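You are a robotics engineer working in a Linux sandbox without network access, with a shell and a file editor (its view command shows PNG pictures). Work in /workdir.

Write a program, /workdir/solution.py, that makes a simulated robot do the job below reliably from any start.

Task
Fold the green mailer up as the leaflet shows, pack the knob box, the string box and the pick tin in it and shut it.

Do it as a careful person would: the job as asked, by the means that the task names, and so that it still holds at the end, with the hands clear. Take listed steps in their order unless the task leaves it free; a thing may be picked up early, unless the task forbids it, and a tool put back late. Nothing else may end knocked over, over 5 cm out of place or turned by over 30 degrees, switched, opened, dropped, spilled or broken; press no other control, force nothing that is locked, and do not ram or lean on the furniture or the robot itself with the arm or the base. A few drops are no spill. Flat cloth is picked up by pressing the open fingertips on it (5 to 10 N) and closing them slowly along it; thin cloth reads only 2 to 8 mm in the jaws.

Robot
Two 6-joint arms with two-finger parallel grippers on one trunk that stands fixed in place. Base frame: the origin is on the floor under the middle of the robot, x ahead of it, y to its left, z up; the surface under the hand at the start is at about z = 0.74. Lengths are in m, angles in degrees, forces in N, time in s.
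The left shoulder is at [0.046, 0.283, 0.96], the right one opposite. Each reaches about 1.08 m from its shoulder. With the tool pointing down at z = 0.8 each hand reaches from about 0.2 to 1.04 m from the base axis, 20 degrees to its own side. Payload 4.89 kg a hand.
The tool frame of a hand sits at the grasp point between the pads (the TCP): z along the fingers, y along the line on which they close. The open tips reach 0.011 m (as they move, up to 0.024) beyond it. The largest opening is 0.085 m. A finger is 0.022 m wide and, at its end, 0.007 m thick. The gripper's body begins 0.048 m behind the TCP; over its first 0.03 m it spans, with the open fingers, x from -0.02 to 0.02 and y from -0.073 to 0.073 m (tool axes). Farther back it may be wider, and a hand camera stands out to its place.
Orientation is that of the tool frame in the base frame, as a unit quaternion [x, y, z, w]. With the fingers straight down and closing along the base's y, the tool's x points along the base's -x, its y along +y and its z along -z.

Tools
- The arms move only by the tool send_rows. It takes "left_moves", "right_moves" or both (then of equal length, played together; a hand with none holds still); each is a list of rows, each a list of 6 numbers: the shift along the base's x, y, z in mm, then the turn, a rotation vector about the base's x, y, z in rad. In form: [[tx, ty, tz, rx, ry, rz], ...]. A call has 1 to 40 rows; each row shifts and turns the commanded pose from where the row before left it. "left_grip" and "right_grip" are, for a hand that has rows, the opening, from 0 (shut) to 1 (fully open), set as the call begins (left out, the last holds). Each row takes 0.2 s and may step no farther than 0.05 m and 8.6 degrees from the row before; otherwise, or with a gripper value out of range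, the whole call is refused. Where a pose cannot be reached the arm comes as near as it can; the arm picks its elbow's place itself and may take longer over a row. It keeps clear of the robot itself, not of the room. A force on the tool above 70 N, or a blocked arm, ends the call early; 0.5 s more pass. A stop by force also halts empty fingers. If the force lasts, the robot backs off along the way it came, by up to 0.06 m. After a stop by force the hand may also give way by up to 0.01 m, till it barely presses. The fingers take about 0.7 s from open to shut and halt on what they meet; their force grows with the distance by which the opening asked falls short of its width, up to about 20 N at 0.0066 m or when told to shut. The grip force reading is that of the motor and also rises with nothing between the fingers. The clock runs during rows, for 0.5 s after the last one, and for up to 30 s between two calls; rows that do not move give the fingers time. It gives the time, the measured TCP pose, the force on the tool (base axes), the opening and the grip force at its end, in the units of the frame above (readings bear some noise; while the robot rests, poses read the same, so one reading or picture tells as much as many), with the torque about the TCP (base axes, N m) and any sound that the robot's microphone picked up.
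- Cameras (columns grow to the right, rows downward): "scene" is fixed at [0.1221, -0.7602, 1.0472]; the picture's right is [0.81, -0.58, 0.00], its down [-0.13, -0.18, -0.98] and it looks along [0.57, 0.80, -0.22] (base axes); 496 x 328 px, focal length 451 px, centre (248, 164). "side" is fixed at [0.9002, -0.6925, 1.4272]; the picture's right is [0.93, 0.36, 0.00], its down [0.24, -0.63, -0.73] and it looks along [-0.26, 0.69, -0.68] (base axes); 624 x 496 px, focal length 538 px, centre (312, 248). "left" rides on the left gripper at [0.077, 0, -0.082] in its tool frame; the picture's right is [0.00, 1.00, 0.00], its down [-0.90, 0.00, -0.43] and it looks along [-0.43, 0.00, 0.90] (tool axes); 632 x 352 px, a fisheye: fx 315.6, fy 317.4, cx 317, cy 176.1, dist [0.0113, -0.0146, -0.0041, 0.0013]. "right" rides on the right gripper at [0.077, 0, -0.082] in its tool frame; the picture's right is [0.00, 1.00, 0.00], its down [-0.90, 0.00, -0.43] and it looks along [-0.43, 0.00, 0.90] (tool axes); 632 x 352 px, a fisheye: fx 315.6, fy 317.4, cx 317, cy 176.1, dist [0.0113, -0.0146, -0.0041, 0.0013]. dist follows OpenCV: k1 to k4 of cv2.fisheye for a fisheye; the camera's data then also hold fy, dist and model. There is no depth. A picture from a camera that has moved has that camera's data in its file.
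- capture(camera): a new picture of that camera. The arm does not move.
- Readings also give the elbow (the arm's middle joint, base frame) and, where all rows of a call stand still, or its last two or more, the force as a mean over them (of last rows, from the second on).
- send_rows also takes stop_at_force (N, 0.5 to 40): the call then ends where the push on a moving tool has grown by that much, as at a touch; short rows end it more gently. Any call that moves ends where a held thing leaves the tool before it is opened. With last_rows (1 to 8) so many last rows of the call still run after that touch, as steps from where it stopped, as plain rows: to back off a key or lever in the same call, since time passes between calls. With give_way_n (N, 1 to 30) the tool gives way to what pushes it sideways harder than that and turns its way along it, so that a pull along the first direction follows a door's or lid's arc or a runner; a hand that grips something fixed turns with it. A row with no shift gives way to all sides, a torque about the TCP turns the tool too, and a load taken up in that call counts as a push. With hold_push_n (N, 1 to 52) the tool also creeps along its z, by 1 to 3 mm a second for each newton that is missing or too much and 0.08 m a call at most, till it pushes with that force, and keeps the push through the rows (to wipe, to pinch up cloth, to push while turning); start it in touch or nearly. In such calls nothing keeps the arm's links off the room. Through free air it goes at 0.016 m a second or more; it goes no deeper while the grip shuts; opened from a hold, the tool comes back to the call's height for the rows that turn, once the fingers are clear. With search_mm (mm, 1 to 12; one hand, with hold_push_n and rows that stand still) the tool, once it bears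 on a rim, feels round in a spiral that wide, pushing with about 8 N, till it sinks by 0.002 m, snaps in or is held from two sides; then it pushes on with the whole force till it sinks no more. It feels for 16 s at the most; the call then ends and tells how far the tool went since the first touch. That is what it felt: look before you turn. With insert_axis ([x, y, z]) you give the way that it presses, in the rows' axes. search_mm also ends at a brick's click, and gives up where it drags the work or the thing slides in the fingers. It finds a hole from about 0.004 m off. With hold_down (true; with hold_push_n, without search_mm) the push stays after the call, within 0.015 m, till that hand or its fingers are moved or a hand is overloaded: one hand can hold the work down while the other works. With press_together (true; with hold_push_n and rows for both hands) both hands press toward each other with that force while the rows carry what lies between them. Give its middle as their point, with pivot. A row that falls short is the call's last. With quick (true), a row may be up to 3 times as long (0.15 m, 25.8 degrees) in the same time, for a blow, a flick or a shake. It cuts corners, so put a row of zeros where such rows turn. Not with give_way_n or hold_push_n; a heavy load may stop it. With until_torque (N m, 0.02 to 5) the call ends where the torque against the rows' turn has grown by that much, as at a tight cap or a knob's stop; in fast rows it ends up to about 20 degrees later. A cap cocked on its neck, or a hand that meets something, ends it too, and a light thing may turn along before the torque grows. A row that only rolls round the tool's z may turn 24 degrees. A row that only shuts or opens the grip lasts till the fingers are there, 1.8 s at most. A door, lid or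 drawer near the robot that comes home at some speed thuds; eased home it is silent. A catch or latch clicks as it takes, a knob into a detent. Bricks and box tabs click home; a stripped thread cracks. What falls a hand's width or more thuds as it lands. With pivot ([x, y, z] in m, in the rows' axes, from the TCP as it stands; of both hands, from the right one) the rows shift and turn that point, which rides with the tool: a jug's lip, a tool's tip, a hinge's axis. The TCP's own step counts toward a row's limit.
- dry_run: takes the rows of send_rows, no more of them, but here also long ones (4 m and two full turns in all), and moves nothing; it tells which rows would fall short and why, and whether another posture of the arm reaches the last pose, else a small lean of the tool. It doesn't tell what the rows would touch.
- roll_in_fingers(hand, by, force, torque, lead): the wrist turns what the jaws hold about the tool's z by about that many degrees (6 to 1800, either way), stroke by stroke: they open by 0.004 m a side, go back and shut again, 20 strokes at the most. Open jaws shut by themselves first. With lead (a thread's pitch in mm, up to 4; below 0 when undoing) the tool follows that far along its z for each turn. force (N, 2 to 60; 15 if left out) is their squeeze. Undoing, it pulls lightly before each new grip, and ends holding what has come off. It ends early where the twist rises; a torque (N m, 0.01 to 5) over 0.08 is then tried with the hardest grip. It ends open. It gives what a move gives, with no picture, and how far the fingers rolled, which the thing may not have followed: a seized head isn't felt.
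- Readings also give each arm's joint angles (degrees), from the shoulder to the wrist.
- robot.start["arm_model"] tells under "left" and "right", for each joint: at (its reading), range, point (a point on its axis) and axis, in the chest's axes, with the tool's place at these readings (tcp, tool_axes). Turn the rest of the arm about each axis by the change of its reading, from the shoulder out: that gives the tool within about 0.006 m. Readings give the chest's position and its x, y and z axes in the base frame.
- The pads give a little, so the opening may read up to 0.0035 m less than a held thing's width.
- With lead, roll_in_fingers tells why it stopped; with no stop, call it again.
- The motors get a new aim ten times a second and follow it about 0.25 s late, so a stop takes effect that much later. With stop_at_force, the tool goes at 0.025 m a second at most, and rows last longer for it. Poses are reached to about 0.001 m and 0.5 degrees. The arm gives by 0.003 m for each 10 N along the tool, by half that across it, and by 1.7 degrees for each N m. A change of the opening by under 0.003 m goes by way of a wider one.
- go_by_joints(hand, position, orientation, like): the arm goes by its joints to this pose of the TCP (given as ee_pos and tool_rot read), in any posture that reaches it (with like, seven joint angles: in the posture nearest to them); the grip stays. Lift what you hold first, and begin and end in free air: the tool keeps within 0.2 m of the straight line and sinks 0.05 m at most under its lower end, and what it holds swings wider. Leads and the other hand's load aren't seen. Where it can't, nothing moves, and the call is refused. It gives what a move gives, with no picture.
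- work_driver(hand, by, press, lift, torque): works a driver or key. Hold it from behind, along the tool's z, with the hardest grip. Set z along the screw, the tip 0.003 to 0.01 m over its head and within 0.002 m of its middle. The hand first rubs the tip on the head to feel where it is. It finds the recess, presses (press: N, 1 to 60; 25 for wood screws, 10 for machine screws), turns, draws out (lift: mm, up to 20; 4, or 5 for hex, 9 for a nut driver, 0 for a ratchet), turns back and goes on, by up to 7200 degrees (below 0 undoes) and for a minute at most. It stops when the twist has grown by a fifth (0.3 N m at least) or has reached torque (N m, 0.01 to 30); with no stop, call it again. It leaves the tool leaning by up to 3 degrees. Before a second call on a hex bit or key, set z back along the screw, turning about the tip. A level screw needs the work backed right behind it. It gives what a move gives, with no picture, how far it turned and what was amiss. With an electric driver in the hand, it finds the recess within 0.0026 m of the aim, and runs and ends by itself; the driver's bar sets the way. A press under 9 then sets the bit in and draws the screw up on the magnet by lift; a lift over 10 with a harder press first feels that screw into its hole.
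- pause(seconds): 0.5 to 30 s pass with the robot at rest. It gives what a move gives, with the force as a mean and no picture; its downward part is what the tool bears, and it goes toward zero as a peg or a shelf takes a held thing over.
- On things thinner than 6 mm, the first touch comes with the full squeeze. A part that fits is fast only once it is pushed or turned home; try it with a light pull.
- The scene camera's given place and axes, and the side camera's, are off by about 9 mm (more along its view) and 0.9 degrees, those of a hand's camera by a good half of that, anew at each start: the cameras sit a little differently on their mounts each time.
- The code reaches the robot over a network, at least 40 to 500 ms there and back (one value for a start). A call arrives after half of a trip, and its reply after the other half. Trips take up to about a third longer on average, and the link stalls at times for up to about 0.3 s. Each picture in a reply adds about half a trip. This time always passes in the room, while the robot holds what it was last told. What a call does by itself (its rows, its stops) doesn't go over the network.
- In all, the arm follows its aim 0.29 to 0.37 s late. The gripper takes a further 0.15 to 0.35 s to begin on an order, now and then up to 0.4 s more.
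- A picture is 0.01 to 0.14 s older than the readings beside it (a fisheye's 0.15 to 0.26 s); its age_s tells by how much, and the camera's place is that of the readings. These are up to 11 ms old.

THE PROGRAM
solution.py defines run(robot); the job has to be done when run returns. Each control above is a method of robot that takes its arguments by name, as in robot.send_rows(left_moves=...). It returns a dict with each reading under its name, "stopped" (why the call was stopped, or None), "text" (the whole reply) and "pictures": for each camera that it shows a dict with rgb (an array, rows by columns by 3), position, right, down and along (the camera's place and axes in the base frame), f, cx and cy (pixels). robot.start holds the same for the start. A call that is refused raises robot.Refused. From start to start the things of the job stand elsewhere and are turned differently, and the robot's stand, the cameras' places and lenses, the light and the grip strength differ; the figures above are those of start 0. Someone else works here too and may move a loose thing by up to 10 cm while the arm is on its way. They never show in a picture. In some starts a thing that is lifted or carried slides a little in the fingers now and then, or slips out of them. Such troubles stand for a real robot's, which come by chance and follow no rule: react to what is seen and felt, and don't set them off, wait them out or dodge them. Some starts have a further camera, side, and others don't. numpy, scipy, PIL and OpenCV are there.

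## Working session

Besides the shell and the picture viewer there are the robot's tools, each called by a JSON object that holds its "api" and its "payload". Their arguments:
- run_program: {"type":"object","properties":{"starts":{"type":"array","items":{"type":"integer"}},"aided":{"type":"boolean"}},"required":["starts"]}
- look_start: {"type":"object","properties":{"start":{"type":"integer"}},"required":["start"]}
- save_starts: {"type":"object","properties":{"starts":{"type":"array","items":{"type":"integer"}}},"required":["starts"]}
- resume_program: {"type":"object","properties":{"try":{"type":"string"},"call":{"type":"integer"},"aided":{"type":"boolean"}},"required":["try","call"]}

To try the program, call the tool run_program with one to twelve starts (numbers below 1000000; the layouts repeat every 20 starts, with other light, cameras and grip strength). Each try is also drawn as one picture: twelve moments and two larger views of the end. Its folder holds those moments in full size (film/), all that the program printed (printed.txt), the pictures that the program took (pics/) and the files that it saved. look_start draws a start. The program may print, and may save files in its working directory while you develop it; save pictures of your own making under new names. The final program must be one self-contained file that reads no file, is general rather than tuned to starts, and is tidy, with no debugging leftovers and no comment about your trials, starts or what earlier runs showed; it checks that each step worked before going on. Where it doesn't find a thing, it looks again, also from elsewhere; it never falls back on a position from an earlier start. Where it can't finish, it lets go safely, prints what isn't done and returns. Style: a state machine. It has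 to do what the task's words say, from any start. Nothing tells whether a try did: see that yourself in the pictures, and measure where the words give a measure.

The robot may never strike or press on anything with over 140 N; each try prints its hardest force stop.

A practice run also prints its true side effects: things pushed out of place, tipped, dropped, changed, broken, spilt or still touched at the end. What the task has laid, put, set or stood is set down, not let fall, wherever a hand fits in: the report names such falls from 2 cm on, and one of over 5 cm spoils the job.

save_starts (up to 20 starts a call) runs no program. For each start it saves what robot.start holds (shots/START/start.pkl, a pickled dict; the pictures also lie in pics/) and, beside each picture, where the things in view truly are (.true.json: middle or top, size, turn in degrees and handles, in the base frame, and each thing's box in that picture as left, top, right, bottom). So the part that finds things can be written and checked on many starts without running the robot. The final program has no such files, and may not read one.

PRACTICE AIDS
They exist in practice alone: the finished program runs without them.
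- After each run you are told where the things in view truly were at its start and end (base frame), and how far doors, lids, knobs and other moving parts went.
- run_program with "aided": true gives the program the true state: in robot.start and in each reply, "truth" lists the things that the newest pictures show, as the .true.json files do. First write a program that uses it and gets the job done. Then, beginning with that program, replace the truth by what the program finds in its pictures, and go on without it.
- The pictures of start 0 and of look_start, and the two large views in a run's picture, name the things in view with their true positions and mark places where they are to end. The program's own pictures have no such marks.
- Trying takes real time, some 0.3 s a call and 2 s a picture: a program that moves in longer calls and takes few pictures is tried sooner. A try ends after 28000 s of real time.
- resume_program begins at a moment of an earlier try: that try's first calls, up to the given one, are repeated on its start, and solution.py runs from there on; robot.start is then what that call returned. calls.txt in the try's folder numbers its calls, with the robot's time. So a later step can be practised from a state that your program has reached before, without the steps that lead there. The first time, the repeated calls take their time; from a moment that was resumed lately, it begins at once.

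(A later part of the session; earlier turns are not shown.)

{"api": "run_program", "payload": {"starts": [100,102,103,109,112,114,101,104,106,107,110,111], "aided": true}}

```text
start 100: the program ran to its end; ended at 961 s after 455 calls; force stops 0; side effects: parts box is still touched; picture: runs/041_start100/film.png
truly, at the start (base frame, m): green mailer middle [0.695, -0.131, 0.741], turned 134.0 degrees; knob box middle [0.563, 0.145, 0.751], turned 85.0 degrees; green mailer inside top [0.692, -0.134, 0.743], turned 134.0 degrees; string box middle [0.674, 0.119, 0.749], turned 151.0 degrees; pick tin middle [0.766, 0.03, 0.748], turned 64.0 degrees; tailpiece middle [0.66, 0.22, 0.746], turned -93.0 degrees; thumbwheel middle [0.79, 0.21, 0.765], turned -90.0 degrees; saddle bridge middle [0.66, 0.283, 0.747], turned -87.0 degrees; dome knob middle [0.76, 0.283, 0.749], turned -90.0 degrees; thumbwheel middle [0.83, 0.21, 0.765], turned -90.0 degrees; dome knob middle [0.818, 0.283, 0.749], turned -90.0 degrees; thumbwheel block middle [0.83, 0.21, 0.754], turned -90.0 degrees; switch tip middle [0.87, 0.21, 0.763], turned -90.0 degrees; green mailer left lid wing middle [0.654, -0.322, 0.741], turned to 0.0 degrees (shut 90.0, open 0.0); dome knob middle [0.876, 0.283, 0.749], turned -90.0 degrees; green mailer left back ear middle [0.718, -0.271, 0.741], turned to 0.0 degrees (shut 90.0, open 0.0)
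truly, at the end (base frame, m): green mailer middle [0.498, -0.204, 0.741], turned -86.0 degrees; knob box middle [0.563, 0.145, 0.751], turned 85.0 degrees; green mailer inside top [0.502, -0.204, 0.743], turned -86.0 degrees; string box middle [0.674, 0.119, 0.749], turned 151.0 degrees; pick tin middle [0.766, 0.03, 0.748], turned 64.0 degrees; green mailer front wall middle [0.447, -0.208, 0.772], turned to 90.1 degrees (shut 90.0, open 0.0); green mailer left front ear middle [0.462, -0.112, 0.77], turned to 92.0 degrees (shut 90.0, open 0.0); green mailer left back ear middle [0.521, -0.107, 0.771], turned to 89.7 degrees (shut 90.0, open 0.0); green mailer back wall middle [0.55, -0.2, 0.772], turned to 88.3 degrees (shut 90.0, open 0.0); green mailer left outer wall middle [0.489, -0.075, 0.742], turned to 0.3 degrees (shut 90.0, open 0.0); green mailer lid middle [0.553, -0.2, 0.852], turned to -1.1 degrees (shut 90.0, open 0.0); green mailer right wall top middle [0.507, -0.34, 0.793], turned to 41.9 degrees (shut 90.0, open 0.0); green mailer right inner wall middle [0.505, -0.311, 0.806], turned to 68.0 degrees (shut 90.0, open 0.0); green mailer left wall top middle [0.486, -0.042, 0.742], turned to 0.5 degrees (shut 90.0, open 0.0); green mailer right lid wing middle [0.561, -0.309, 0.852], turned to 0.3 degrees (shut 90.0, open 0.0); green mailer right front ear middle [0.476, -0.301, 0.77], turned to 89.5 degrees (shut 90.0, open 0.0)
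truly, parts that move: green mailer left lid wing turns from 90 (shut) to 0 (open) degrees: 0 at the start, 0 to 0.4 on the way, 0 at the end; green mailer left back ear turns from 90 (shut) to 0 (open) degrees: 0 at the start, -68.3 to 167.6 on the way, 89.7 at the end; green mailer lid turns from 90 (shut) to 0 (open) degrees: -0 at the start, -15.7 to 13.5 on the way, -1.1 at the end; green mailer tuck flap turns from 90 (shut) to 0 (open) degrees: -0 at the start, -0 to 92.6 on the way, 47.1 at the end; green mailer right lid wing turns from 90 (shut) to 0 (open) degrees: 0 at the start, -0.1 to 0.5 on the way, 0.3 at the end; green mailer right inner wall turns from 90 (shut) to 0 (open) degrees: -0 at the start, -0 to 113.8 on the way, 68 at the end; green mailer right wall top turns from 90 (shut) to 0 (open) degrees: -0 at the start, -0.4 to 78.3 on the way, 41.9 at the end; green mailer right front ear turns from 90 (shut) to 0 (open) degrees: -0 at the start, -72.9 to 172 on the way, 89.5 at the end
Could not lock the right side wall: the side wall did not lock.
Could not lock the right side wall: the side wall did not lock.
Could not lock the right side wall: the side wall did not lock.
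stop

start 102: the program ran to its end; ended at 922 s after 455 calls; force stops 0; side effects: none; picture: runs/041_start102/film.png
truly, at the start (base frame, m): green mailer middle [0.721, -0.076, 0.741], turned 75.0 degrees; knob box middle [0.962, -0.126, 0.751], turned -82.0 degrees; green mailer inside top [0.717, -0.074, 0.743], turned 75.0 degrees; string box middle [0.679, 0.175, 0.749], turned 74.0 degrees; pick tin middle [0.913, 0.027, 0.748], turned -16.0 degrees; green mailer left inner wall middle [0.67, -0.265, 0.741], turned to -0.0 degrees (shut 90.0, open 0.0); green mailer left wall top middle [0.679, -0.233, 0.741], turned to -0.0 degrees (shut 90.0, open 0.0); green mailer left outer wall middle [0.687, -0.2, 0.741], turned to -0.0 degrees (shut 90.0, open 0.0); green mailer left front ear middle [0.768, -0.21, 0.741], turned to -0.0 degrees (shut 90.0, open 0.0); leaflet middle [0.978, -0.326, 0.888], turned -135.0 degrees; green mailer left back ear middle [0.613, -0.168, 0.741], turned to 0.0 degrees (shut 90.0, open 0.0); green mailer right lid wing middle [0.592, 0.072, 0.741], turned to 0.0 degrees (shut 90.0, open 0.0); green mailer right back ear middle [0.673, 0.059, 0.741], turned to 0.0 degrees (shut 90.0, open 0.0); green mailer left lid wing middle [0.536, -0.139, 0.741], turned to 0.0 degrees (shut 90.0, open 0.0); green mailer right inner wall middle [0.772, 0.114, 0.741], turned to -0.0 degrees (shut 90.0, open 0.0); green mailer front wall middle [0.8, -0.097, 0.741], turned to 0.0 degrees (shut 90.0, open 0.0)
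truly, at the end (base frame, m): green mailer middle [0.521, -0.14, 0.741], turned -84.0 degrees; knob box middle [0.962, -0.126, 0.751], turned -82.0 degrees; green mailer inside top [0.525, -0.14, 0.743], turned -84.0 degrees; string box middle [0.533, -0.193, 0.752], turned -176.0 degrees; pick tin middle [0.52, -0.079, 0.751], turned 16.0 degrees; green mailer right lid wing middle [0.587, -0.243, 0.852], turned to 0.3 degrees (shut 90.0, open 0.0); green mailer left lid wing middle [0.565, -0.026, 0.852], turned to 0.0 degrees (shut 90.0, open 0.0); green mailer right wall top middle [0.531, -0.235, 0.803], turned to 90.1 degrees (shut 90.0, open 0.0); green mailer left wall top middle [0.512, -0.045, 0.803], turned to 85.8 degrees (shut 90.0, open 0.0); green mailer right front ear middle [0.502, -0.238, 0.771], turned to 89.4 degrees (shut 90.0, open 0.0); green mailer right outer wall middle [0.532, -0.238, 0.772], turned to 89.5 degrees (shut 90.0, open 0.0); green mailer left outer wall middle [0.511, -0.042, 0.772], turned to 89.5 degrees (shut 90.0, open 0.0); green mailer right inner wall middle [0.531, -0.231, 0.773], turned to 89.2 degrees (shut 90.0, open 0.0); green mailer left front ear middle [0.483, -0.049, 0.771], turned to 89.4 degrees (shut 90.0, open 0.0); green mailer left inner wall middle [0.512, -0.049, 0.773], turned to 93.5 degrees (shut 90.0, open 0.0); green mailer right back ear middle [0.561, -0.232, 0.771], turned to 89.4 degrees (shut 90.0, open 0.0)
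truly, parts that move: green mailer left inner wall turns from 90 (shut) to 0 (open) degrees: -0 at the start, -0 to 109.7 on the way, 93.5 at the end; green mailer left wall top turns from 90 (shut) to 0 (open) degrees: -0 at the start, -0.2 to 98.6 on the way, 85.8 at the end; green mailer left outer wall turns from 90 (shut) to 0 (open) degrees: -0 at the start, -0.2 to 90.3 on the way, 89.5 at the end; green mailer left front ear turns from 90 (shut) to 0 (open) degrees: -0 at the start, -68.6 to 166.6 on the way, 89.4 at the end; green mailer left back ear turns from 90 (shut) to 0 (open) degrees: 0 at the start, -65.5 to 167.1 on the way, 89.4 at the end; green mailer right lid wing turns from 90 (shut) to 0 (open) degrees: 0 at the start, -0.1 to 0.4 on the way, 0.3 at the end; green mailer right back ear turns from 90 (shut) to 0 (open) degrees: 0 at the start, -65.5 to 167.1 on the way, 89.4 at the end; green mailer left lid wing turns from 90 (shut) to 0 (open) degrees: 0 at the start, -0.1 to 0.4 on the way, 0 at the end
Could not pack the knob box: the left hand did not get where it was sent.
Could not pack the knob box: the left hand did not get where it was sent.
Could not pack the knob box: the left hand did not get where it was sent.
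stop

start 103: the program ran to its end; ended at 1092 s after 568 calls; force stops 0; side effects: none; picture: runs/041_start103/film.png
truly, at the start (base frame, m): green mailer middle [0.614, -0.218, 0.741], turned -22.0 degrees; knob box middle [0.462, 0.085, 0.751], turned -78.0 degrees; green mailer inside top [0.616, -0.214, 0.743], turned -22.0 degrees; string box middle [0.442, 0.206, 0.749], turned -22.0 degrees; pick tin middle [0.8, 0.121, 0.748], turned 50.0 degrees; tailpiece middle [0.56, 0.27, 0.746], turned -93.0 degrees; thumbwheel middle [0.69, 0.26, 0.765], turned -90.0 degrees; saddle bridge middle [0.56, 0.333, 0.747], turned -87.0 degrees; green mailer front wall middle [0.584, -0.293, 0.741], turned to 0.0 degrees (shut 90.0, open 0.0); green mailer right front ear middle [0.693, -0.336, 0.741], turned to -0.0 degrees (shut 90.0, open 0.0); dome knob middle [0.66, 0.333, 0.749], turned -90.0 degrees; thumbwheel middle [0.73, 0.26, 0.765], turned -90.0 degrees; green mailer right outer wall middle [0.734, -0.266, 0.741], turned to -0.0 degrees (shut 90.0, open 0.0); thumbwheel block middle [0.73, 0.26, 0.754], turned -90.0 degrees; green mailer right wall top middle [0.765, -0.278, 0.741], turned to -0.0 degrees (shut 90.0, open 0.0); dome knob middle [0.718, 0.333, 0.749], turned -90.0 degrees
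truly, at the end (base frame, m): green mailer middle [0.495, -0.161, 0.741], turned -84.0 degrees; knob box middle [0.501, -0.156, 0.754], turned 5.0 degrees; green mailer inside top [0.499, -0.161, 0.743], turned -84.0 degrees; string box middle [0.508, -0.206, 0.752], turned 5.0 degrees; pick tin middle [0.5, -0.113, 0.751], turned 5.0 degrees; green mailer right wall top middle [0.505, -0.256, 0.802], turned to 92.2 degrees (shut 90.0, open 0.0); green mailer left wall top middle [0.484, -0.067, 0.803], turned to 84.8 degrees (shut 90.0, open 0.0); green mailer right front ear middle [0.474, -0.259, 0.773], turned to 89.4 degrees (shut 90.0, open 0.0); green mailer left front ear middle [0.453, -0.07, 0.773], turned to 89.5 degrees (shut 90.0, open 0.0); green mailer right outer wall middle [0.506, -0.259, 0.772], turned to 89.6 degrees (shut 90.0, open 0.0); green mailer left outer wall middle [0.484, -0.063, 0.772], turned to 89.6 degrees (shut 90.0, open 0.0); green mailer left inner wall middle [0.485, -0.07, 0.773], turned to 94.5 degrees (shut 90.0, open 0.0); green mailer right inner wall middle [0.505, -0.252, 0.773], turned to 87.1 degrees (shut 90.0, open 0.0); green mailer right lid wing middle [0.506, -0.246, 0.778], turned to 93.2 degrees (shut 90.0, open 0.0); green mailer left lid wing middle [0.486, -0.076, 0.778], turned to 92.6 degrees (shut 90.0, open 0.0); green mailer right back ear middle [0.534, -0.253, 0.77], turned to 89.5 degrees (shut 90.0, open 0.0)
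truly, parts that move: green mailer front wall turns from 90 (shut) to 0 (open) degrees: 0 at the start, -0.2 to 157.9 on the way, 84.3 at the end; green mailer right front ear turns from 90 (shut) to 0 (open) degrees: -0 at the start, -67.3 to 171.6 on the way, 89.4 at the end; green mailer right outer wall turns from 90 (shut) to 0 (open) degrees: -0 at the start, -0.2 to 90.4 on the way, 89.6 at the end; green mailer right wall top turns from 90 (shut) to 0 (open) degrees: -0 at the start, -0.3 to 99.1 on the way, 92.2 at the end; green mailer left front ear turns from 90 (shut) to 0 (open) degrees: -0 at the start, -67.3 to 170 on the way, 89.5 at the end; green mailer left wall top turns from 90 (shut) to 0 (open) degrees: -0 at the start, -0.8 to 95.8 on the way, 84.8 at the end; green mailer left outer wall turns from 90 (shut) to 0 (open) degrees: -0 at the start, -0.2 to 90.5 on the way, 89.6 at the end; green mailer left inner wall turns from 90 (shut) to 0 (open) degrees: -0 at the start, -0 to 110.4 on the way, 94.5 at the end
Could not shut the lid: the lid does not stay shut.
undone []

start 109: the program ran to its end; ended at 1342 s after 616 calls; force stops 0; side effects: none; picture: runs/041_start109/film.png
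truly, at the start (base frame, m): green mailer middle [0.539, -0.17, 0.741], turned 50.0 degrees; knob box middle [0.555, 0.136, 0.751], turned -38.0 degrees; green mailer inside top [0.536, -0.168, 0.743], turned 50.0 degrees; string box middle [0.799, 0.172, 0.749], turned -91.0 degrees; pick tin middle [0.726, 0.119, 0.748], turned -3.0 degrees; thumbwheel middle [0.74, 0.31, 0.765], turned -90.0 degrees; thumbwheel middle [0.78, 0.31, 0.765], turned -90.0 degrees; tailpiece middle [0.61, 0.32, 0.746], turned -93.0 degrees; thumbwheel block middle [0.78, 0.31, 0.754], turned -90.0 degrees; switch tip middle [0.82, 0.31, 0.763], turned -90.0 degrees; dome knob middle [0.71, 0.383, 0.749], turned -90.0 degrees; saddle bridge middle [0.61, 0.383, 0.747], turned -87.0 degrees; dome knob middle [0.768, 0.383, 0.749], turned -90.0 degrees; green mailer left front ear middle [0.524, -0.312, 0.741], turned to -0.0 degrees (shut 90.0, open 0.0); green mailer right inner wall middle [0.665, -0.021, 0.741], turned to -0.0 degrees (shut 90.0, open 0.0); dome knob middle [0.826, 0.383, 0.749], turned -90.0 degrees
truly, at the end (base frame, m): green mailer middle [0.492, -0.129, 0.741], turned -85.0 degrees; knob box middle [0.5, -0.124, 0.754], turned 5.0 degrees; green mailer inside top [0.496, -0.129, 0.743], turned -85.0 degrees; string box middle [0.5, -0.175, 0.752], turned 4.0 degrees; pick tin middle [0.494, -0.083, 0.751], turned 5.0 degrees; green mailer right wall top middle [0.5, -0.224, 0.803], turned to 85.8 degrees (shut 90.0, open 0.0); green mailer left wall top middle [0.484, -0.034, 0.803], turned to 86.1 degrees (shut 90.0, open 0.0); green mailer right front ear middle [0.47, -0.227, 0.771], turned to 89.4 degrees (shut 90.0, open 0.0); green mailer right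 outer wall middle [0.5, -0.227, 0.772], turned to 89.6 degrees (shut 90.0, open 0.0); green mailer left front ear middle [0.455, -0.037, 0.771], turned to 89.8 degrees (shut 90.0, open 0.0); green mailer left outer wall middle [0.484, -0.031, 0.772], turned to 89.6 degrees (shut 90.0, open 0.0); green mailer right inner wall middle [0.499, -0.22, 0.773], turned to 93.5 degrees (shut 90.0, open 0.0); green mailer right lid wing middle [0.5, -0.215, 0.778], turned to 92.0 degrees (shut 90.0, open 0.0); green mailer left inner wall middle [0.484, -0.038, 0.773], turned to 93.2 degrees (shut 90.0, open 0.0); green mailer left lid wing middle [0.486, -0.044, 0.778], turned to 92.9 degrees (shut 90.0, open 0.0); green mailer right back ear middle [0.528, -0.222, 0.77], turned to 89.5 degrees (shut 90.0, open 0.0)
truly, parts that move: green mailer left front ear turns from 90 (shut) to 0 (open) degrees: -0 at the start, -71.1 to 171.4 on the way, 89.8 at the end; green mailer right inner wall turns from 90 (shut) to 0 (open) degrees: -0 at the start, -0 to 111 on the way, 93.5 at the end; green mailer front wall turns from 90 (shut) to 0 (open) degrees: 0 at the start, -0.2 to 159.1 on the way, 89 at the end; green mailer left outer wall turns from 90 (shut) to 0 (open) degrees: -0 at the start, -0.2 to 90.4 on the way, 89.6 at the end; green mailer left wall top turns from 90 (shut) to 0 (open) degrees: -0 at the start, -0.2 to 98.8 on the way, 86.1 at the end; green mailer left inner wall turns from 90 (shut) to 0 (open) degrees: -0 at the start, -0 to 110.9 on the way, 93.2 at the end; green mailer left back ear turns from 90 (shut) to 0 (open) degrees: 0 at the start, -58.2 to 171.5 on the way, 90 at the end; green mailer right lid wing turns from 90 (shut) to 0 (open)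 degrees: 0 at the start, -0.1 to 162 on the way, 92 at the end
Could not shut the lid: the lid does not stay shut.
Could not shut the lid: the lid does not stay shut.
Could not shut the lid: the lid does not stay shut.
undone ['shut the lid']

start 112: the program ran to its end; ended at 792 s after 445 calls; force stops 0; side effects: parts box is still touched; picture: runs/041_start112/film.png
truly, at the start (base frame, m): green mailer middle [0.691, -0.154, 0.741], turned 108.0 degrees; knob box middle [0.805, 0.001, 0.751], turned 169.0 degrees; green mailer inside top [0.687, -0.156, 0.743], turned 108.0 degrees; string box middle [0.387, 0.073, 0.749], turned 78.0 degrees; pick tin middle [0.778, 0.086, 0.748], turned 147.0 degrees; thumbwheel middle [0.74, 0.26, 0.765], turned -90.0 degrees; tailpiece middle [0.61, 0.27, 0.746], turned -93.0 degrees; green mailer left lid wing middle [0.571, -0.309, 0.741], turned to 0.0 degrees (shut 90.0, open 0.0); green mailer lid middle [0.536, -0.205, 0.741], turned to -0.0 degrees (shut 90.0, open 0.0); thumbwheel middle [0.78, 0.26, 0.765], turned -90.0 degrees; green mailer tuck flap middle [0.464, -0.229, 0.741], turned to -0.0 degrees (shut 90.0, open 0.0); saddle bridge middle [0.61, 0.333, 0.747], turned -87.0 degrees; dome knob middle [0.71, 0.333, 0.749], turned -90.0 degrees; green mailer left back ear middle [0.651, -0.291, 0.741], turned to 0.0 degrees (shut 90.0, open 0.0); thumbwheel block middle [0.78, 0.26, 0.754], turned -90.0 degrees; green mailer back wall middle [0.613, -0.18, 0.741], turned to -0.0 degrees (shut 90.0, open 0.0)
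truly, at the end (base frame, m): green mailer middle [0.474, -0.168, 0.741], turned -87.0 degrees; knob box middle [0.805, 0.001, 0.751], turned 169.0 degrees; green mailer inside top [0.478, -0.168, 0.743], turned -87.0 degrees; string box middle [0.407, 0.235, 0.749], turned -176.0 degrees; pick tin middle [0.778, 0.086, 0.748], turned 147.0 degrees; green mailer front wall middle [0.423, -0.171, 0.772], turned to 89.2 degrees (shut 90.0, open 0.0); green mailer left front ear middle [0.44, -0.074, 0.771], turned to 88.7 degrees (shut 90.0, open 0.0); green mailer left back ear middle [0.499, -0.072, 0.771], turned to 90.0 degrees (shut 90.0, open 0.0); green mailer back wall middle [0.527, -0.165, 0.772], turned to 88.2 degrees (shut 90.0, open 0.0); green mailer left outer wall middle [0.467, -0.039, 0.742], turned to 0.3 degrees (shut 90.0, open 0.0); green mailer lid middle [0.529, -0.165, 0.852], turned to 0.5 degrees (shut 90.0, open 0.0); green mailer right wall top middle [0.482, -0.304, 0.793], turned to 34.1 degrees (shut 90.0, open 0.0); green mailer right inner wall middle [0.481, -0.277, 0.806], turned to 75.7 degrees (shut 90.0, open 0.0); green mailer right lid wing middle [0.535, -0.274, 0.852], turned to 0.5 degrees (shut 90.0, open 0.0); green mailer right front ear middle [0.451, -0.265, 0.771], turned to 89.5 degrees (shut 90.0, open 0.0); green mailer left wall top middle [0.465, -0.005, 0.742], turned to 0.1 degrees (shut 90.0, open 0.0)
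truly, parts that move: green mailer left lid wing turns from 90 (shut) to 0 (open) degrees: 0 at the start, -0.1 to 0.4 on the way, 0.1 at the end; green mailer lid turns from 90 (shut) to 0 (open) degrees: -0 at the start, -10.4 to 13.7 on the way, 0.5 at the end; green mailer tuck flap turns from 90 (shut) to 0 (open) degrees: -0 at the start, -0 to 89.4 on the way, 44.9 at the end; green mailer left back ear turns from 90 (shut) to 0 (open) degrees: 0 at the start, -58.5 to 165.2 on the way, 90 at the end; green mailer back wall turns from 90 (shut) to 0 (open) degrees: -0 at the start, -0.1 to 157.2 on the way, 88.2 at the end; green mailer right inner wall turns from 90 (shut) to 0 (open) degrees: -0 at the start, -0 to 134.4 on the way, 75.7 at the end; green mailer right wall top turns from 90 (shut) to 0 (open) degrees: -0 at the start, -0.2 to 60.2 on the way, 34.1 at the end; green mailer right outer wall turns from 90 (shut) to 0 (open) degrees: -0 at the start, -0.2 to 90.5 on the way, 51.3 at the end
Could not lock the right side wall: the side wall did not lock.
Could not lock the right side wall: the side wall did not lock.
Could not lock the right side wall: the side wall did not lock.
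stop

start 114: the program ran to its end; ended at 775 s after 395 calls; force stops 0; side effects: none; picture: runs/041_start114/film.png
truly, at the start (base frame, m): green mailer middle [0.493, -0.163, 0.741], turned -82.0 degrees; knob box middle [0.46, 0.191, 0.751], turned -141.0 degrees; green mailer inside top [0.497, -0.163, 0.743], turned -82.0 degrees; string box middle [0.725, 0.044, 0.749], turned 26.0 degrees; pick tin middle [0.622, 0.09, 0.748], turned 115.0 degrees; dome knob middle [0.71, 0.283, 0.749], turned -90.0 degrees; thumbwheel middle [0.74, 0.21, 0.765], turned -90.0 degrees; dome knob middle [0.768, 0.283, 0.749], turned -90.0 degrees; saddle bridge middle [0.61, 0.283, 0.747], turned -87.0 degrees; thumbwheel middle [0.78, 0.21, 0.765], turned -90.0 degrees; tailpiece middle [0.61, 0.22, 0.746], turned -93.0 degrees; thumbwheel block middle [0.78, 0.21, 0.754], turned -90.0 degrees; dome knob middle [0.826, 0.283, 0.749], turned -90.0 degrees; switch tip middle [0.82, 0.21, 0.763], turned -90.0 degrees; guitar body middle [0.703, 0.543, 0.772], turned -90.0 degrees; green mailer right wall top middle [0.516, -0.325, 0.741], turned to -0.0 degrees (shut 90.0, open 0.0)
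truly, at the end (base frame, m): green mailer middle [0.493, -0.224, 0.741], turned -85.0 degrees; knob box middle [0.46, 0.191, 0.751], turned -141.0 degrees; green mailer inside top [0.497, -0.223, 0.743], turned -85.0 degrees; string box middle [0.505, -0.275, 0.752], turned 2.0 degrees; pick tin middle [0.622, 0.09, 0.748], turned 115.0 degrees; green mailer right lid wing middle [0.557, -0.328, 0.852], turned to 0.4 degrees (shut 90.0, open 0.0); green mailer left lid wing middle [0.538, -0.11, 0.852], turned to 0.8 degrees (shut 90.0, open 0.0); green mailer right wall top middle [0.501, -0.319, 0.802], turned to 92.4 degrees (shut 90.0, open 0.0); green mailer left wall top middle [0.485, -0.129, 0.803], turned to 84.1 degrees (shut 90.0, open 0.0); green mailer right outer wall middle [0.501, -0.322, 0.772], turned to 89.5 degrees (shut 90.0, open 0.0); green mailer right front ear middle [0.473, -0.321, 0.77], turned to 89.5 degrees (shut 90.0, open 0.0); green mailer left outer wall middle [0.485, -0.125, 0.772], turned to 89.6 degrees (shut 90.0, open 0.0); green mailer left front ear middle [0.457, -0.131, 0.77], turned to 89.5 degrees (shut 90.0, open 0.0); green mailer right inner wall middle [0.501, -0.315, 0.773], turned to 86.9 degrees (shut 90.0, open 0.0); green mailer left inner wall middle [0.485, -0.133, 0.774], turned to 95.2 degrees (shut 90.0, open 0.0); green mailer right back ear middle [0.531, -0.316, 0.771], turned to 89.4 degrees (shut 90.0, open 0.0)
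truly, parts that move: green mailer right wall top turns from 90 (shut) to 0 (open) degrees: -0 at the start, -0.2 to 98.6 on the way, 92.4 at the end; green mailer right outer wall turns from 90 (shut) to 0 (open) degrees: -0 at the start, -0.2 to 90.4 on the way, 89.5 at the end; green mailer right inner wall turns from 90 (shut) to 0 (open) degrees: -0 at the start, -0 to 110.2 on the way, 86.9 at the end; green mailer right back ear turns from 90 (shut) to 0 (open) degrees: 0 at the start, -59.1 to 169.2 on the way, 89.4 at the end; green mailer right front ear turns from 90 (shut) to 0 (open) degrees: -0 at the start, -73.5 to 170.8 on the way, 89.5 at the end; green mailer left inner wall turns from 90 (shut) to 0 (open) degrees: -0 at the start, -0 to 110.3 on the way, 95.2 at the end; green mailer front wall turns from 90 (shut) to 0 (open) degrees: 0 at the start, 0 to 159.8 on the way, 91.1 at the end; green mailer left wall top turns from 90 (shut) to 0 (open) degrees: -0 at the start, -0.3 to 98.6 on the way, 84.1 at the end
Could not raise the back wall: the back wall did not come off the table.
Could not raise the back wall: the back wall did not come off the table.
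Could not pack the string box: the string box is not in the mailer.
stop

start 101: the program ran to its end; ended at 1287 s after 536 calls; force stops 0; side effects: none; picture: runs/041_start101/film.png
truly, at the start (base frame, m): green mailer middle [0.635, -0.074, 0.741], turned -100.0 degrees; knob box middle [0.542, 0.2, 0.751], turned -157.0 degrees; green mailer inside top [0.639, -0.075, 0.743], turned -100.0 degrees; string box middle [0.8, 0.252, 0.749], turned 34.0 degrees; pick tin middle [0.78, 0.137, 0.748], turned 134.0 degrees; tailpiece middle [0.66, 0.37, 0.746], turned -93.0 degrees; green mailer right outer wall middle [0.612, -0.201, 0.741], turned to -0.0 degrees (shut 90.0, open 0.0); saddle bridge middle [0.66, 0.433, 0.747], turned -87.0 degrees; green mailer right wall top middle [0.606, -0.234, 0.741], turned to -0.0 degrees (shut 90.0, open 0.0); green mailer right front ear middle [0.535, -0.175, 0.741], turned to -0.0 degrees (shut 90.0, open 0.0); green mailer right back ear middle [0.694, -0.204, 0.741], turned to 0.0 degrees (shut 90.0, open 0.0); green mailer right inner wall middle [0.6, -0.267, 0.741], turned to -0.0 degrees (shut 90.0, open 0.0); green mailer front wall middle [0.555, -0.059, 0.741], turned to 0.0 degrees (shut 90.0, open 0.0); green mailer back wall middle [0.716, -0.089, 0.741], turned to -0.0 degrees (shut 90.0, open 0.0); thumbwheel middle [0.79, 0.36, 0.765], turned -90.0 degrees; dome knob middle [0.76, 0.433, 0.749], turned -90.0 degrees
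truly, at the end (base frame, m): green mailer middle [0.502, -0.079, 0.741], turned -90.0 degrees; knob box middle [0.509, -0.074, 0.754], turned 179.0 degrees; green mailer inside top [0.506, -0.079, 0.743], turned -90.0 degrees; string box middle [0.512, -0.126, 0.752], turned 2.0 degrees; pick tin middle [0.505, -0.031, 0.751], turned 179.0 degrees; green mailer right wall top middle [0.502, -0.174, 0.802], turned to 93.3 degrees (shut 90.0, open 0.0); green mailer left wall top middle [0.502, 0.017, 0.803], turned to 88.3 degrees (shut 90.0, open 0.0); green mailer right front ear middle [0.471, -0.174, 0.772], turned to 89.4 degrees (shut 90.0, open 0.0); green mailer left front ear middle [0.471, 0.017, 0.772], turned to 89.4 degrees (shut 90.0, open 0.0); green mailer right outer wall middle [0.502, -0.177, 0.772], turned to 89.6 degrees (shut 90.0, open 0.0); green mailer left outer wall middle [0.502, 0.02, 0.772], turned to 89.5 degrees (shut 90.0, open 0.0); green mailer right inner wall middle [0.502, -0.17, 0.772], turned to 86.0 degrees (shut 90.0, open 0.0); green mailer right lid wing middle [0.503, -0.164, 0.778], turned to 93.9 degrees (shut 90.0, open 0.0); green mailer left lid wing middle [0.503, 0.009, 0.778], turned to 89.2 degrees (shut 90.0, open 0.0); green mailer left inner wall middle [0.502, 0.013, 0.773], turned to 91.0 degrees (shut 90.0, open 0.0); green mailer right back ear middle [0.53, -0.174, 0.77], turned to 89.5 degrees (shut 90.0, open 0.0)
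truly, parts that move: green mailer right outer wall turns from 90 (shut) to 0 (open) degrees: -0 at the start, -0.2 to 90.4 on the way, 89.6 at the end; green mailer right wall top turns from 90 (shut) to 0 (open) degrees: -0 at the start, -0.4 to 98.4 on the way, 93.3 at the end; green mailer right front ear turns from 90 (shut) to 0 (open) degrees: -0 at the start, -67.9 to 166.7 on the way, 89.4 at the end; green mailer right back ear turns from 90 (shut) to 0 (open) degrees: 0 at the start, -60 to 164.3 on the way, 89.5 at the end; green mailer right inner wall turns from 90 (shut) to 0 (open) degrees: -0 at the start, -0 to 99.8 on the way, 86 at the end; green mailer front wall turns from 90 (shut) to 0 (open) degrees: 0 at the start, 0 to 158.1 on the way, 85.1 at the end; green mailer back wall turns from 90 (shut) to 0 (open) degrees: -0 at the start, -0 to 157.3 on the way, 91.3 at the end; green mailer right lid wing turns from 90 (shut) to 0 (open) degrees: 0 at the start, 0 to 166.9 on the way, 93.9 at the end
Could not shut the lid: the lid does not stay shut.
Could not shut the lid: the lid does not stay shut.
Could not shut the lid: the lid does not stay shut.
undone ['shut the lid']

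start 104: the program ran to its end; ended at 1222 s after 576 calls; force stops 1, the hardest at 70 N; side effects: none; picture: runs/041_start104/film.png
truly, at the start (base frame, m): green mailer middle [0.61, -0.15, 0.741], turned 58.0 degrees; knob box middle [0.558, 0.242, 0.751], turned 15.0 degrees; green mailer inside top [0.606, -0.148, 0.743], turned 58.0 degrees; string box middle [0.712, 0.243, 0.749], turned -102.0 degrees; pick tin middle [0.753, 0.131, 0.748], turned 79.0 degrees; tailpiece middle [0.66, 0.32, 0.746], turned -93.0 degrees; saddle bridge middle [0.66, 0.383, 0.747], turned -87.0 degrees; thumbwheel middle [0.79, 0.31, 0.765], turned -90.0 degrees; green mailer left front ear middle [0.616, -0.293, 0.741], turned to -0.0 degrees (shut 90.0, open 0.0); dome knob middle [0.76, 0.383, 0.749], turned -90.0 degrees; green mailer front wall middle [0.679, -0.193, 0.741], turned to 0.0 degrees (shut 90.0, open 0.0); green mailer left outer wall middle [0.542, -0.26, 0.741], turned to -0.0 degrees (shut 90.0, open 0.0); thumbwheel middle [0.83, 0.31, 0.765], turned -90.0 degrees; green mailer left wall top middle [0.524, -0.289, 0.741], turned to -0.0 degrees (shut 90.0, open 0.0); green mailer left inner wall middle [0.507, -0.317, 0.741], turned to -0.0 degrees (shut 90.0, open 0.0); thumbwheel block middle [0.83, 0.31, 0.754], turned -90.0 degrees
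truly, at the end (base frame, m): green mailer middle [0.497, -0.124, 0.741], turned -83.0 degrees; knob box middle [0.503, -0.119, 0.754], turned 10.0 degrees; green mailer inside top [0.501, -0.123, 0.743], turned -83.0 degrees; string box middle [0.51, -0.167, 0.752], turned 5.0 degrees; pick tin middle [0.499, -0.078, 0.751], turned -170.0 degrees; green mailer right wall top middle [0.508, -0.218, 0.803], turned to 86.0 degrees (shut 90.0, open 0.0); green mailer left wall top middle [0.486, -0.029, 0.803], turned to 89.4 degrees (shut 90.0, open 0.0); green mailer right outer wall middle [0.509, -0.221, 0.772], turned to 89.6 degrees (shut 90.0, open 0.0); green mailer left front ear middle [0.457, -0.033, 0.771], turned to 89.6 degrees (shut 90.0, open 0.0); green mailer left outer wall middle [0.485, -0.026, 0.772], turned to 89.5 degrees (shut 90.0, open 0.0); green mailer right inner wall middle [0.508, -0.214, 0.773], turned to 93.3 degrees (shut 90.0, open 0.0); green mailer right lid wing middle [0.508, -0.208, 0.778], turned to 94.5 degrees (shut 90.0, open 0.0); green mailer left lid wing middle [0.488, -0.037, 0.778], turned to 89.2 degrees (shut 90.0, open 0.0); green mailer left inner wall middle [0.486, -0.033, 0.773], turned to 89.9 degrees (shut 90.0, open 0.0); green mailer right back ear middle [0.537, -0.215, 0.77], turned to 89.5 degrees (shut 90.0, open 0.0); green mailer left back ear middle [0.514, -0.026, 0.77], turned to 89.5 degrees (shut 90.0, open 0.0)
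truly, parts that move: green mailer left front ear turns from 90 (shut) to 0 (open) degrees: -0 at the start, -75.3 to 172 on the way, 89.6 at the end; green mailer front wall turns from 90 (shut) to 0 (open) degrees: 0 at the start, -0.2 to 160.4 on the way, 89.1 at the end; green mailer left outer wall turns from 90 (shut) to 0 (open) degrees: -0 at the start, -0.2 to 90.4 on the way, 89.5 at the end; green mailer left wall top turns from 90 (shut) to 0 (open) degrees: -0 at the start, -0.2 to 99 on the way, 89.4 at the end; green mailer left inner wall turns from 90 (shut) to 0 (open) degrees: -0 at the start, -0 to 98.6 on the way, 89.9 at the end; green mailer left back ear turns from 90 (shut) to 0 (open) degrees: 0 at the start, -65.6 to 167.8 on the way, 89.5 at the end; green mailer left lid wing turns from 90 (shut) to 0 (open) degrees: 0 at the start, -0.1 to 165.7 on the way, 89.2 at the end; green mailer right lid wing turns from 90 (shut) to 0 (open) degrees: 0 at the start, -0.1 to 168 on the way, 94.5 at the end
Could not lock the right side wall: a move was stopped (stopped in row 5 (left hand): the force on the tool passed its limit at 70 N (the readings are from after the stop); the commanded pose is now the measured one).
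Could not shut the lid: the lid does not stay shut.
Could not shut the lid: the lid does not stay shut.
stop

start 106: the program ran to its end; ended at 796 s after 399 calls; force stops 0; side effects: parts box is still touched; picture: runs/041_start106/film.png
truly, at the start (base frame, m): green mailer middle [0.66, -0.083, 0.741], turned 71.0 degrees; knob box middle [0.459, 0.192, 0.751], turned -141.0 degrees; green mailer inside top [0.656, -0.082, 0.743], turned 71.0 degrees; string box middle [0.489, 0.293, 0.749], turned -105.0 degrees; pick tin middle [0.725, 0.19, 0.748], turned -100.0 degrees; green mailer left back ear middle [0.546, -0.168, 0.741], turned to 0.0 degrees (shut 90.0, open 0.0); green mailer left lid wing middle [0.471, -0.134, 0.741], turned to 0.0 degrees (shut 90.0, open 0.0); green mailer left wall top middle [0.607, -0.237, 0.741], turned to -0.0 degrees (shut 90.0, open 0.0); green mailer left outer wall middle [0.618, -0.205, 0.741], turned to -0.0 degrees (shut 90.0, open 0.0); green mailer left inner wall middle [0.597, -0.268, 0.741], turned to -0.0 degrees (shut 90.0, open 0.0); green mailer back wall middle [0.582, -0.057, 0.741], turned to -0.0 degrees (shut 90.0, open 0.0); green mailer lid middle [0.506, -0.031, 0.741], turned to -0.0 degrees (shut 90.0, open 0.0); green mailer left front ear middle [0.698, -0.22, 0.741], turned to -0.0 degrees (shut 90.0, open 0.0); tailpiece middle [0.56, 0.37, 0.746], turned -93.0 degrees; green mailer tuck flap middle [0.434, -0.006, 0.741], turned to -0.0 degrees (shut 90.0, open 0.0); green mailer front wall middle [0.737, -0.109, 0.741], turned to 0.0 degrees (shut 90.0, open 0.0)
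truly, at the end (base frame, m): green mailer middle [0.464, -0.073, 0.741], turned -80.0 degrees; knob box middle [0.581, 0.247, 0.751], turned -172.0 degrees; green mailer inside top [0.468, -0.073, 0.743], turned -80.0 degrees; string box middle [0.489, 0.293, 0.749], turned -105.0 degrees; pick tin middle [0.725, 0.19, 0.748], turned -100.0 degrees; green mailer front wall middle [0.414, -0.082, 0.772], turned to 90.0 degrees (shut 90.0, open 0.0); green mailer left front ear middle [0.42, 0.015, 0.771], turned to 89.5 degrees (shut 90.0, open 0.0); green mailer left back ear middle [0.478, 0.024, 0.771], turned to 91.8 degrees (shut 90.0, open 0.0); green mailer back wall middle [0.516, -0.065, 0.772], turned to 88.1 degrees (shut 90.0, open 0.0); green mailer left outer wall middle [0.443, 0.054, 0.742], turned to 0.4 degrees (shut 90.0, open 0.0); green mailer lid middle [0.518, -0.064, 0.852], turned to 0.7 degrees (shut 90.0, open 0.0); green mailer right wall top middle [0.487, -0.208, 0.793], turned to 33.5 degrees (shut 90.0, open 0.0); green mailer right inner wall middle [0.483, -0.18, 0.805], turned to 77.0 degrees (shut 90.0, open 0.0); green mailer right lid wing middle [0.536, -0.172, 0.852], turned to 0.4 degrees (shut 90.0, open 0.0); green mailer left wall top middle [0.437, 0.087, 0.742], turned to 0.1 degrees (shut 90.0, open 0.0); green mailer left lid wing middle [0.5, 0.043, 0.852], turned to 0.1 degrees (shut 90.0, open 0.0)
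truly, parts that move: green mailer left back ear turns from 90 (shut) to 0 (open) degrees: 0 at the start, -56.8 to 167.8 on the way, 91.8 at the end; green mailer left lid wing turns from 90 (shut) to 0 (open) degrees: 0 at the start, -0.1 to 0.4 on the way, 0.1 at the end; green mailer left wall top turns from 90 (shut) to 0 (open) degrees: -0 at the start, -0.3 to 2 on the way, 0.1 at the end; green mailer left outer wall turns from 90 (shut) to 0 (open) degrees: -0 at the start, -0.2 to 0.6 on the way, 0.4 at the end; green mailer left inner wall turns from 90 (shut) to 0 (open) degrees: -0 at the start, -0 to 0.3 on the way, 0.1 at the end; green mailer back wall turns from 90 (shut) to 0 (open) degrees: -0 at the start, -0.1 to 156.7 on the way, 88.1 at the end; green mailer lid turns from 90 (shut) to 0 (open) degrees: -0 at the start, -9.5 to 13.9 on the way, 0.7 at the end; green mailer left front ear turns from 90 (shut) to 0 (open) degrees: -0 at the start, -66.7 to 168 on the way, 89.5 at the end
Could not raise the back wall: the back wall did not come off the table.
Could not lock the right side wall: the side wall did not lock.
Could not lock the right side wall: the side wall did not lock.
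stop

start 107: the program ran to its end; ended at 648 s after 339 calls; force stops 1, the hardest at 70 N; side effects: parts box is still touched; parts box right roll is still touched; picture: runs/041_start107/film.png
truly, at the start (base frame, m): green mailer middle [0.524, -0.118, 0.741], turned 179.0 degrees; knob box middle [0.771, 0.133, 0.751], turned 107.0 degrees; green mailer inside top [0.524, -0.122, 0.743], turned 179.0 degrees; string box middle [0.52, 0.144, 0.749], turned -153.0 degrees; pick tin middle [0.62, 0.142, 0.748], turned 7.0 degrees; leaflet middle [0.9, -0.209, 0.888], turned -92.0 degrees; green mailer left back ear middle [0.64, -0.202, 0.741], turned to 0.0 degrees (shut 90.0, open 0.0); green mailer left lid wing middle [0.63, -0.283, 0.741], turned to 0.0 degrees (shut 90.0, open 0.0); green mailer left inner wall middle [0.72, -0.123, 0.741], turned to -0.0 degrees (shut 90.0, open 0.0); green mailer left wall top middle [0.687, -0.122, 0.741], turned to -0.0 degrees (shut 90.0, open 0.0); green mailer left outer wall middle [0.653, -0.121, 0.741], turned to -0.0 degrees (shut 90.0, open 0.0); tailpiece middle [0.61, 0.27, 0.746], turned -93.0 degrees; thumbwheel middle [0.74, 0.26, 0.765], turned -90.0 degrees; saddle bridge middle [0.61, 0.333, 0.747], turned -87.0 degrees; green mailer back wall middle [0.523, -0.201, 0.741], turned to -0.0 degrees (shut 90.0, open 0.0); green mailer lid middle [0.521, -0.281, 0.741], turned to -0.0 degrees (shut 90.0, open 0.0)
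truly, at the end (base frame, m): green mailer middle [0.444, -0.109, 0.741], turned -83.0 degrees; knob box middle [0.771, 0.133, 0.751], turned 107.0 degrees; green mailer inside top [0.448, -0.109, 0.743], turned -83.0 degrees; string box middle [0.52, 0.144, 0.749], turned -153.0 degrees; pick tin middle [0.62, 0.142, 0.748], turned 7.0 degrees; green mailer front wall middle [0.393, -0.116, 0.772], turned to 89.7 degrees (shut 90.0, open 0.0); green mailer right inner wall middle [0.456, -0.2, 0.773], turned to 92.3 degrees (shut 90.0, open 0.0); green mailer right front ear middle [0.427, -0.207, 0.771], turned to 89.4 degrees (shut 90.0, open 0.0); green mailer right outer wall middle [0.457, -0.207, 0.772], turned to 89.5 degrees (shut 90.0, open 0.0); green mailer right wall top middle [0.456, -0.204, 0.803], turned to 87.0 degrees (shut 90.0, open 0.0); green mailer right back ear middle [0.486, -0.2, 0.771], turned to 89.4 degrees (shut 90.0, open 0.0); green mailer back wall middle [0.496, -0.102, 0.772], turned to 87.9 degrees (shut 90.0, open 0.0); green mailer left inner wall middle [0.419, 0.084, 0.751], turned to 20.0 degrees (shut 90.0, open 0.0); green mailer lid middle [0.498, -0.102, 0.852], turned to 0.8 degrees (shut 90.0, open 0.0); green mailer right lid wing middle [0.512, -0.211, 0.852], turned to 0.4 degrees (shut 90.0, open 0.0); green mailer left front ear middle [0.403, -0.019, 0.771], turned to 91.5 degrees (shut 90.0, open 0.0)
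truly, parts that move: green mailer left back ear turns from 90 (shut) to 0 (open) degrees: 0 at the start, -65.2 to 168.9 on the way, 88.9 at the end; green mailer left lid wing turns from 90 (shut) to 0 (open) degrees: 0 at the start, 0 to 0.4 on the way, 0 at the end; green mailer left inner wall turns from 90 (shut) to 0 (open) degrees: -0 at the start, -0.2 to 47.4 on the way, 20 at the end; green mailer left wall top turns from 90 (shut) to 0 (open) degrees: -0 at the start, -0.6 to 11 on the way, -0.6 at the end; green mailer left outer wall turns from 90 (shut) to 0 (open) degrees: -0 at the start, -0.2 to 0.5 on the way, -0.1 at the end; green mailer back wall turns from 90 (shut) to 0 (open) degrees: -0 at the start, -0.1 to 158.8 on the way, 87.9 at the end; green mailer lid turns from 90 (shut) to 0 (open) degrees: -0 at the start, -13.8 to 14.2 on the way, 0.8 at the end; green mailer right lid wing turns from 90 (shut) to 0 (open) degrees: 0 at the start, -0.1 to 0.5 on the way, 0.4 at the end
Could not lock the right side wall: a move was stopped (stopped in row 8 (left hand): the force on the tool passed its limit at 70 N (the readings are from after the stop); the commanded pose is now the measured one).
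Could not lock the left side wall: the left hand did not get where it was sent.
Could not take the hands away: the left hand did not get where it was sent.
Could not lock the left side wall: the left hand did not get where it was sent.
Could not take the hands away: the left hand did not get where it was sent.
stop

start 110: the program ran to its end; ended at 1039 s after 512 calls; force stops 0; side effects: none; picture: runs/041_start110/film.png
truly, at the start (base frame, m): green mailer middle [0.556, -0.23, 0.741], turned -81.0 degrees; knob box middle [0.591, 0.124, 0.751], turned -76.0 degrees; green mailer inside top [0.56, -0.229, 0.743], turned -81.0 degrees; string box middle [0.722, 0.017, 0.749], turned -145.0 degrees; pick tin middle [0.748, 0.111, 0.748], turned -124.0 degrees; green mailer right front ear middle [0.495, -0.359, 0.741], turned to -0.0 degrees (shut 90.0, open 0.0); green mailer right outer wall middle [0.576, -0.358, 0.741], turned to -0.0 degrees (shut 90.0, open 0.0); green mailer front wall middle [0.475, -0.243, 0.741], turned to 0.0 degrees (shut 90.0, open 0.0); thumbwheel middle [0.69, 0.21, 0.765], turned -90.0 degrees; green mailer right wall top middle [0.581, -0.391, 0.741], turned to -0.0 degrees (shut 90.0, open 0.0); thumbwheel middle [0.73, 0.21, 0.765], turned -90.0 degrees; green mailer right inner wall middle [0.586, -0.423, 0.741], turned to -0.0 degrees (shut 90.0, open 0.0); switch tip middle [0.77, 0.21, 0.763], turned -90.0 degrees; green mailer right back ear middle [0.654, -0.333, 0.741], turned to 0.0 degrees (shut 90.0, open 0.0); dome knob middle [0.66, 0.283, 0.749], turned -90.0 degrees; dome knob middle [0.718, 0.283, 0.749], turned -90.0 degrees
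truly, at the end (base frame, m): green mailer middle [0.468, -0.225, 0.741], turned -86.0 degrees; knob box middle [0.476, -0.218, 0.754], turned 7.0 degrees; green mailer inside top [0.472, -0.224, 0.743], turned -86.0 degrees; string box middle [0.479, -0.268, 0.752], turned -178.0 degrees; pick tin middle [0.474, -0.176, 0.751], turned -174.0 degrees; green mailer right wall top middle [0.475, -0.32, 0.802], turned to 92.2 degrees (shut 90.0, open 0.0); green mailer left wall top middle [0.461, -0.13, 0.803], turned to 85.3 degrees (shut 90.0, open 0.0); green mailer right front ear middle [0.443, -0.322, 0.773], turned to 89.4 degrees (shut 90.0, open 0.0); green mailer right outer wall middle [0.475, -0.323, 0.772], turned to 89.6 degrees (shut 90.0, open 0.0); green mailer right lid wing middle [0.475, -0.31, 0.779], turned to 92.7 degrees (shut 90.0, open 0.0); green mailer right inner wall middle [0.475, -0.316, 0.773], turned to 87.1 degrees (shut 90.0, open 0.0); green mailer left front ear middle [0.429, -0.132, 0.773], turned to 89.6 degrees (shut 90.0, open 0.0); green mailer left outer wall middle [0.46, -0.127, 0.772], turned to 89.6 degrees (shut 90.0, open 0.0); green mailer left lid wing middle [0.462, -0.139, 0.779], turned to 92.3 degrees (shut 90.0, open 0.0); green mailer left inner wall middle [0.461, -0.134, 0.773], turned to 94.0 degrees (shut 90.0, open 0.0); green mailer right back ear middle [0.503, -0.317, 0.77], turned to 89.5 degrees (shut 90.0, open 0.0)
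truly, parts that move: green mailer right front ear turns from 90 (shut) to 0 (open) degrees: -0 at the start, -68.2 to 172 on the way, 89.4 at the end; green mailer right outer wall turns from 90 (shut) to 0 (open) degrees: -0 at the start, -0.2 to 90.5 on the way, 89.6 at the end; green mailer front wall turns from 90 (shut) to 0 (open) degrees: 0 at the start, 0 to 158.2 on the way, 84.2 at the end; green mailer right wall top turns from 90 (shut) to 0 (open) degrees: -0 at the start, -0.8 to 98.5 on the way, 92.2 at the end; green mailer right inner wall turns from 90 (shut) to 0 (open) degrees: -0 at the start, -0 to 100.4 on the way, 87.1 at the end; green mailer right back ear turns from 90 (shut) to 0 (open) degrees: 0 at the start, -59.6 to 167.6 on the way, 89.5 at the end; green mailer left front ear turns from 90 (shut) to 0 (open) degrees: -0 at the start, -68.2 to 168.7 on the way, 89.6 at the end; green mailer back wall turns from 90 (shut) to 0 (open) degrees: -0 at the start, -0 to 157.4 on the way, 91.3 at the end
Could not shut the lid: the lid does not stay shut.
Could not shut the lid: the mailer is not held down.
Could not shut the lid: the mailer is not held down.
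undone ['shut the lid']

start 111: the program ran to its end; ended at 1263 s after 597 calls; force stops 0; side effects: none; picture: runs/041_start111/film.png
truly, at the start (base frame, m): green mailer middle [0.57, -0.145, 0.741], turned -150.0 degrees; knob box middle [0.459, 0.082, 0.751], turned -58.0 degrees; green mailer inside top [0.572, -0.149, 0.743], turned -150.0 degrees; string box middle [0.572, 0.17, 0.749], turned 167.0 degrees; pick tin middle [0.79, 0.1, 0.748], turned 7.0 degrees; green mailer right lid wing middle [0.557, -0.341, 0.741], turned to 0.0 degrees (shut 90.0, open 0.0); green mailer right back ear middle [0.509, -0.274, 0.741], turned to 0.0 degrees (shut 90.0, open 0.0); green mailer lid middle [0.652, -0.286, 0.741], turned to -0.0 degrees (shut 90.0, open 0.0); green mailer back wall middle [0.611, -0.216, 0.741], turned to -0.0 degrees (shut 90.0, open 0.0); green mailer right outer wall middle [0.458, -0.211, 0.741], turned to -0.0 degrees (shut 90.0, open 0.0); tailpiece middle [0.61, 0.27, 0.746], turned -93.0 degrees; green mailer right wall top middle [0.429, -0.228, 0.741], turned to -0.0 degrees (shut 90.0, open 0.0); saddle bridge middle [0.61, 0.333, 0.747], turned -87.0 degrees; green mailer right inner wall middle [0.401, -0.244, 0.741], turned to -0.0 degrees (shut 90.0, open 0.0); green mailer tuck flap middle [0.69, -0.352, 0.741], turned to -0.0 degrees (shut 90.0, open 0.0); thumbwheel middle [0.74, 0.26, 0.765], turned -90.0 degrees
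truly, at the end (base frame, m): green mailer middle [0.498, -0.168, 0.741], turned -88.0 degrees; knob box middle [0.504, -0.163, 0.754], turned 2.0 degrees; green mailer inside top [0.502, -0.168, 0.743], turned -88.0 degrees; string box middle [0.502, -0.21, 0.752], turned -180.0 degrees; pick tin middle [0.502, -0.119, 0.751], turned 4.0 degrees; green mailer right wall top middle [0.501, -0.264, 0.803], turned to 86.4 degrees (shut 90.0, open 0.0); green mailer left wall top middle [0.494, -0.073, 0.803], turned to 85.8 degrees (shut 90.0, open 0.0); green mailer right front ear middle [0.472, -0.265, 0.771], turned to 89.4 degrees (shut 90.0, open 0.0); green mailer right outer wall middle [0.501, -0.267, 0.772], turned to 89.6 degrees (shut 90.0, open 0.0); green mailer left front ear middle [0.465, -0.075, 0.771], turned to 89.9 degrees (shut 90.0, open 0.0); green mailer left outer wall middle [0.494, -0.07, 0.772], turned to 89.6 degrees (shut 90.0, open 0.0); green mailer right inner wall middle [0.501, -0.26, 0.773], turned to 92.9 degrees (shut 90.0, open 0.0); green mailer right lid wing middle [0.502, -0.253, 0.778], turned to 94.6 degrees (shut 90.0, open 0.0); green mailer left inner wall middle [0.494, -0.077, 0.773], turned to 93.5 degrees (shut 90.0, open 0.0); green mailer left lid wing middle [0.496, -0.083, 0.778], turned to 94.5 degrees (shut 90.0, open 0.0); green mailer right back ear middle [0.529, -0.262, 0.77], turned to 89.5 degrees (shut 90.0, open 0.0)
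truly, parts that move: green mailer right lid wing turns from 90 (shut) to 0 (open) degrees: 0 at the start, -0.1 to 168 on the way, 94.6 at the end; green mailer right back ear turns from 90 (shut) to 0 (open) degrees: 0 at the start, -64.2 to 169.5 on the way, 89.5 at the end; green mailer lid turns from 90 (shut) to 0 (open) degrees: -0 at the start, -12.8 to 91.4 on the way, 91.3 at the end; green mailer back wall turns from 90 (shut) to 0 (open) degrees: -0 at the start, -0.1 to 158.4 on the way, 91.3 at the end; green mailer right outer wall turns from 90 (shut) to 0 (open) degrees: -0 at the start, -0.2 to 90.4 on the way, 89.6 at the end; green mailer right wall top turns from 90 (shut) to 0 (open) degrees: -0 at the start, -0.3 to 98.9 on the way, 86.4 at the end; green mailer right inner wall turns from 90 (shut) to 0 (open) degrees: -0 at the start, -0 to 110.7 on the way, 92.9 at the end; green mailer tuck flap turns from 90 (shut) to 0 (open) degrees: -0 at the start, -0 to 115.9 on the way, 88.2 at the end
Could not shut the lid: the lid does not stay shut.
Could not shut the lid: the lid does not stay shut.
undone []
```

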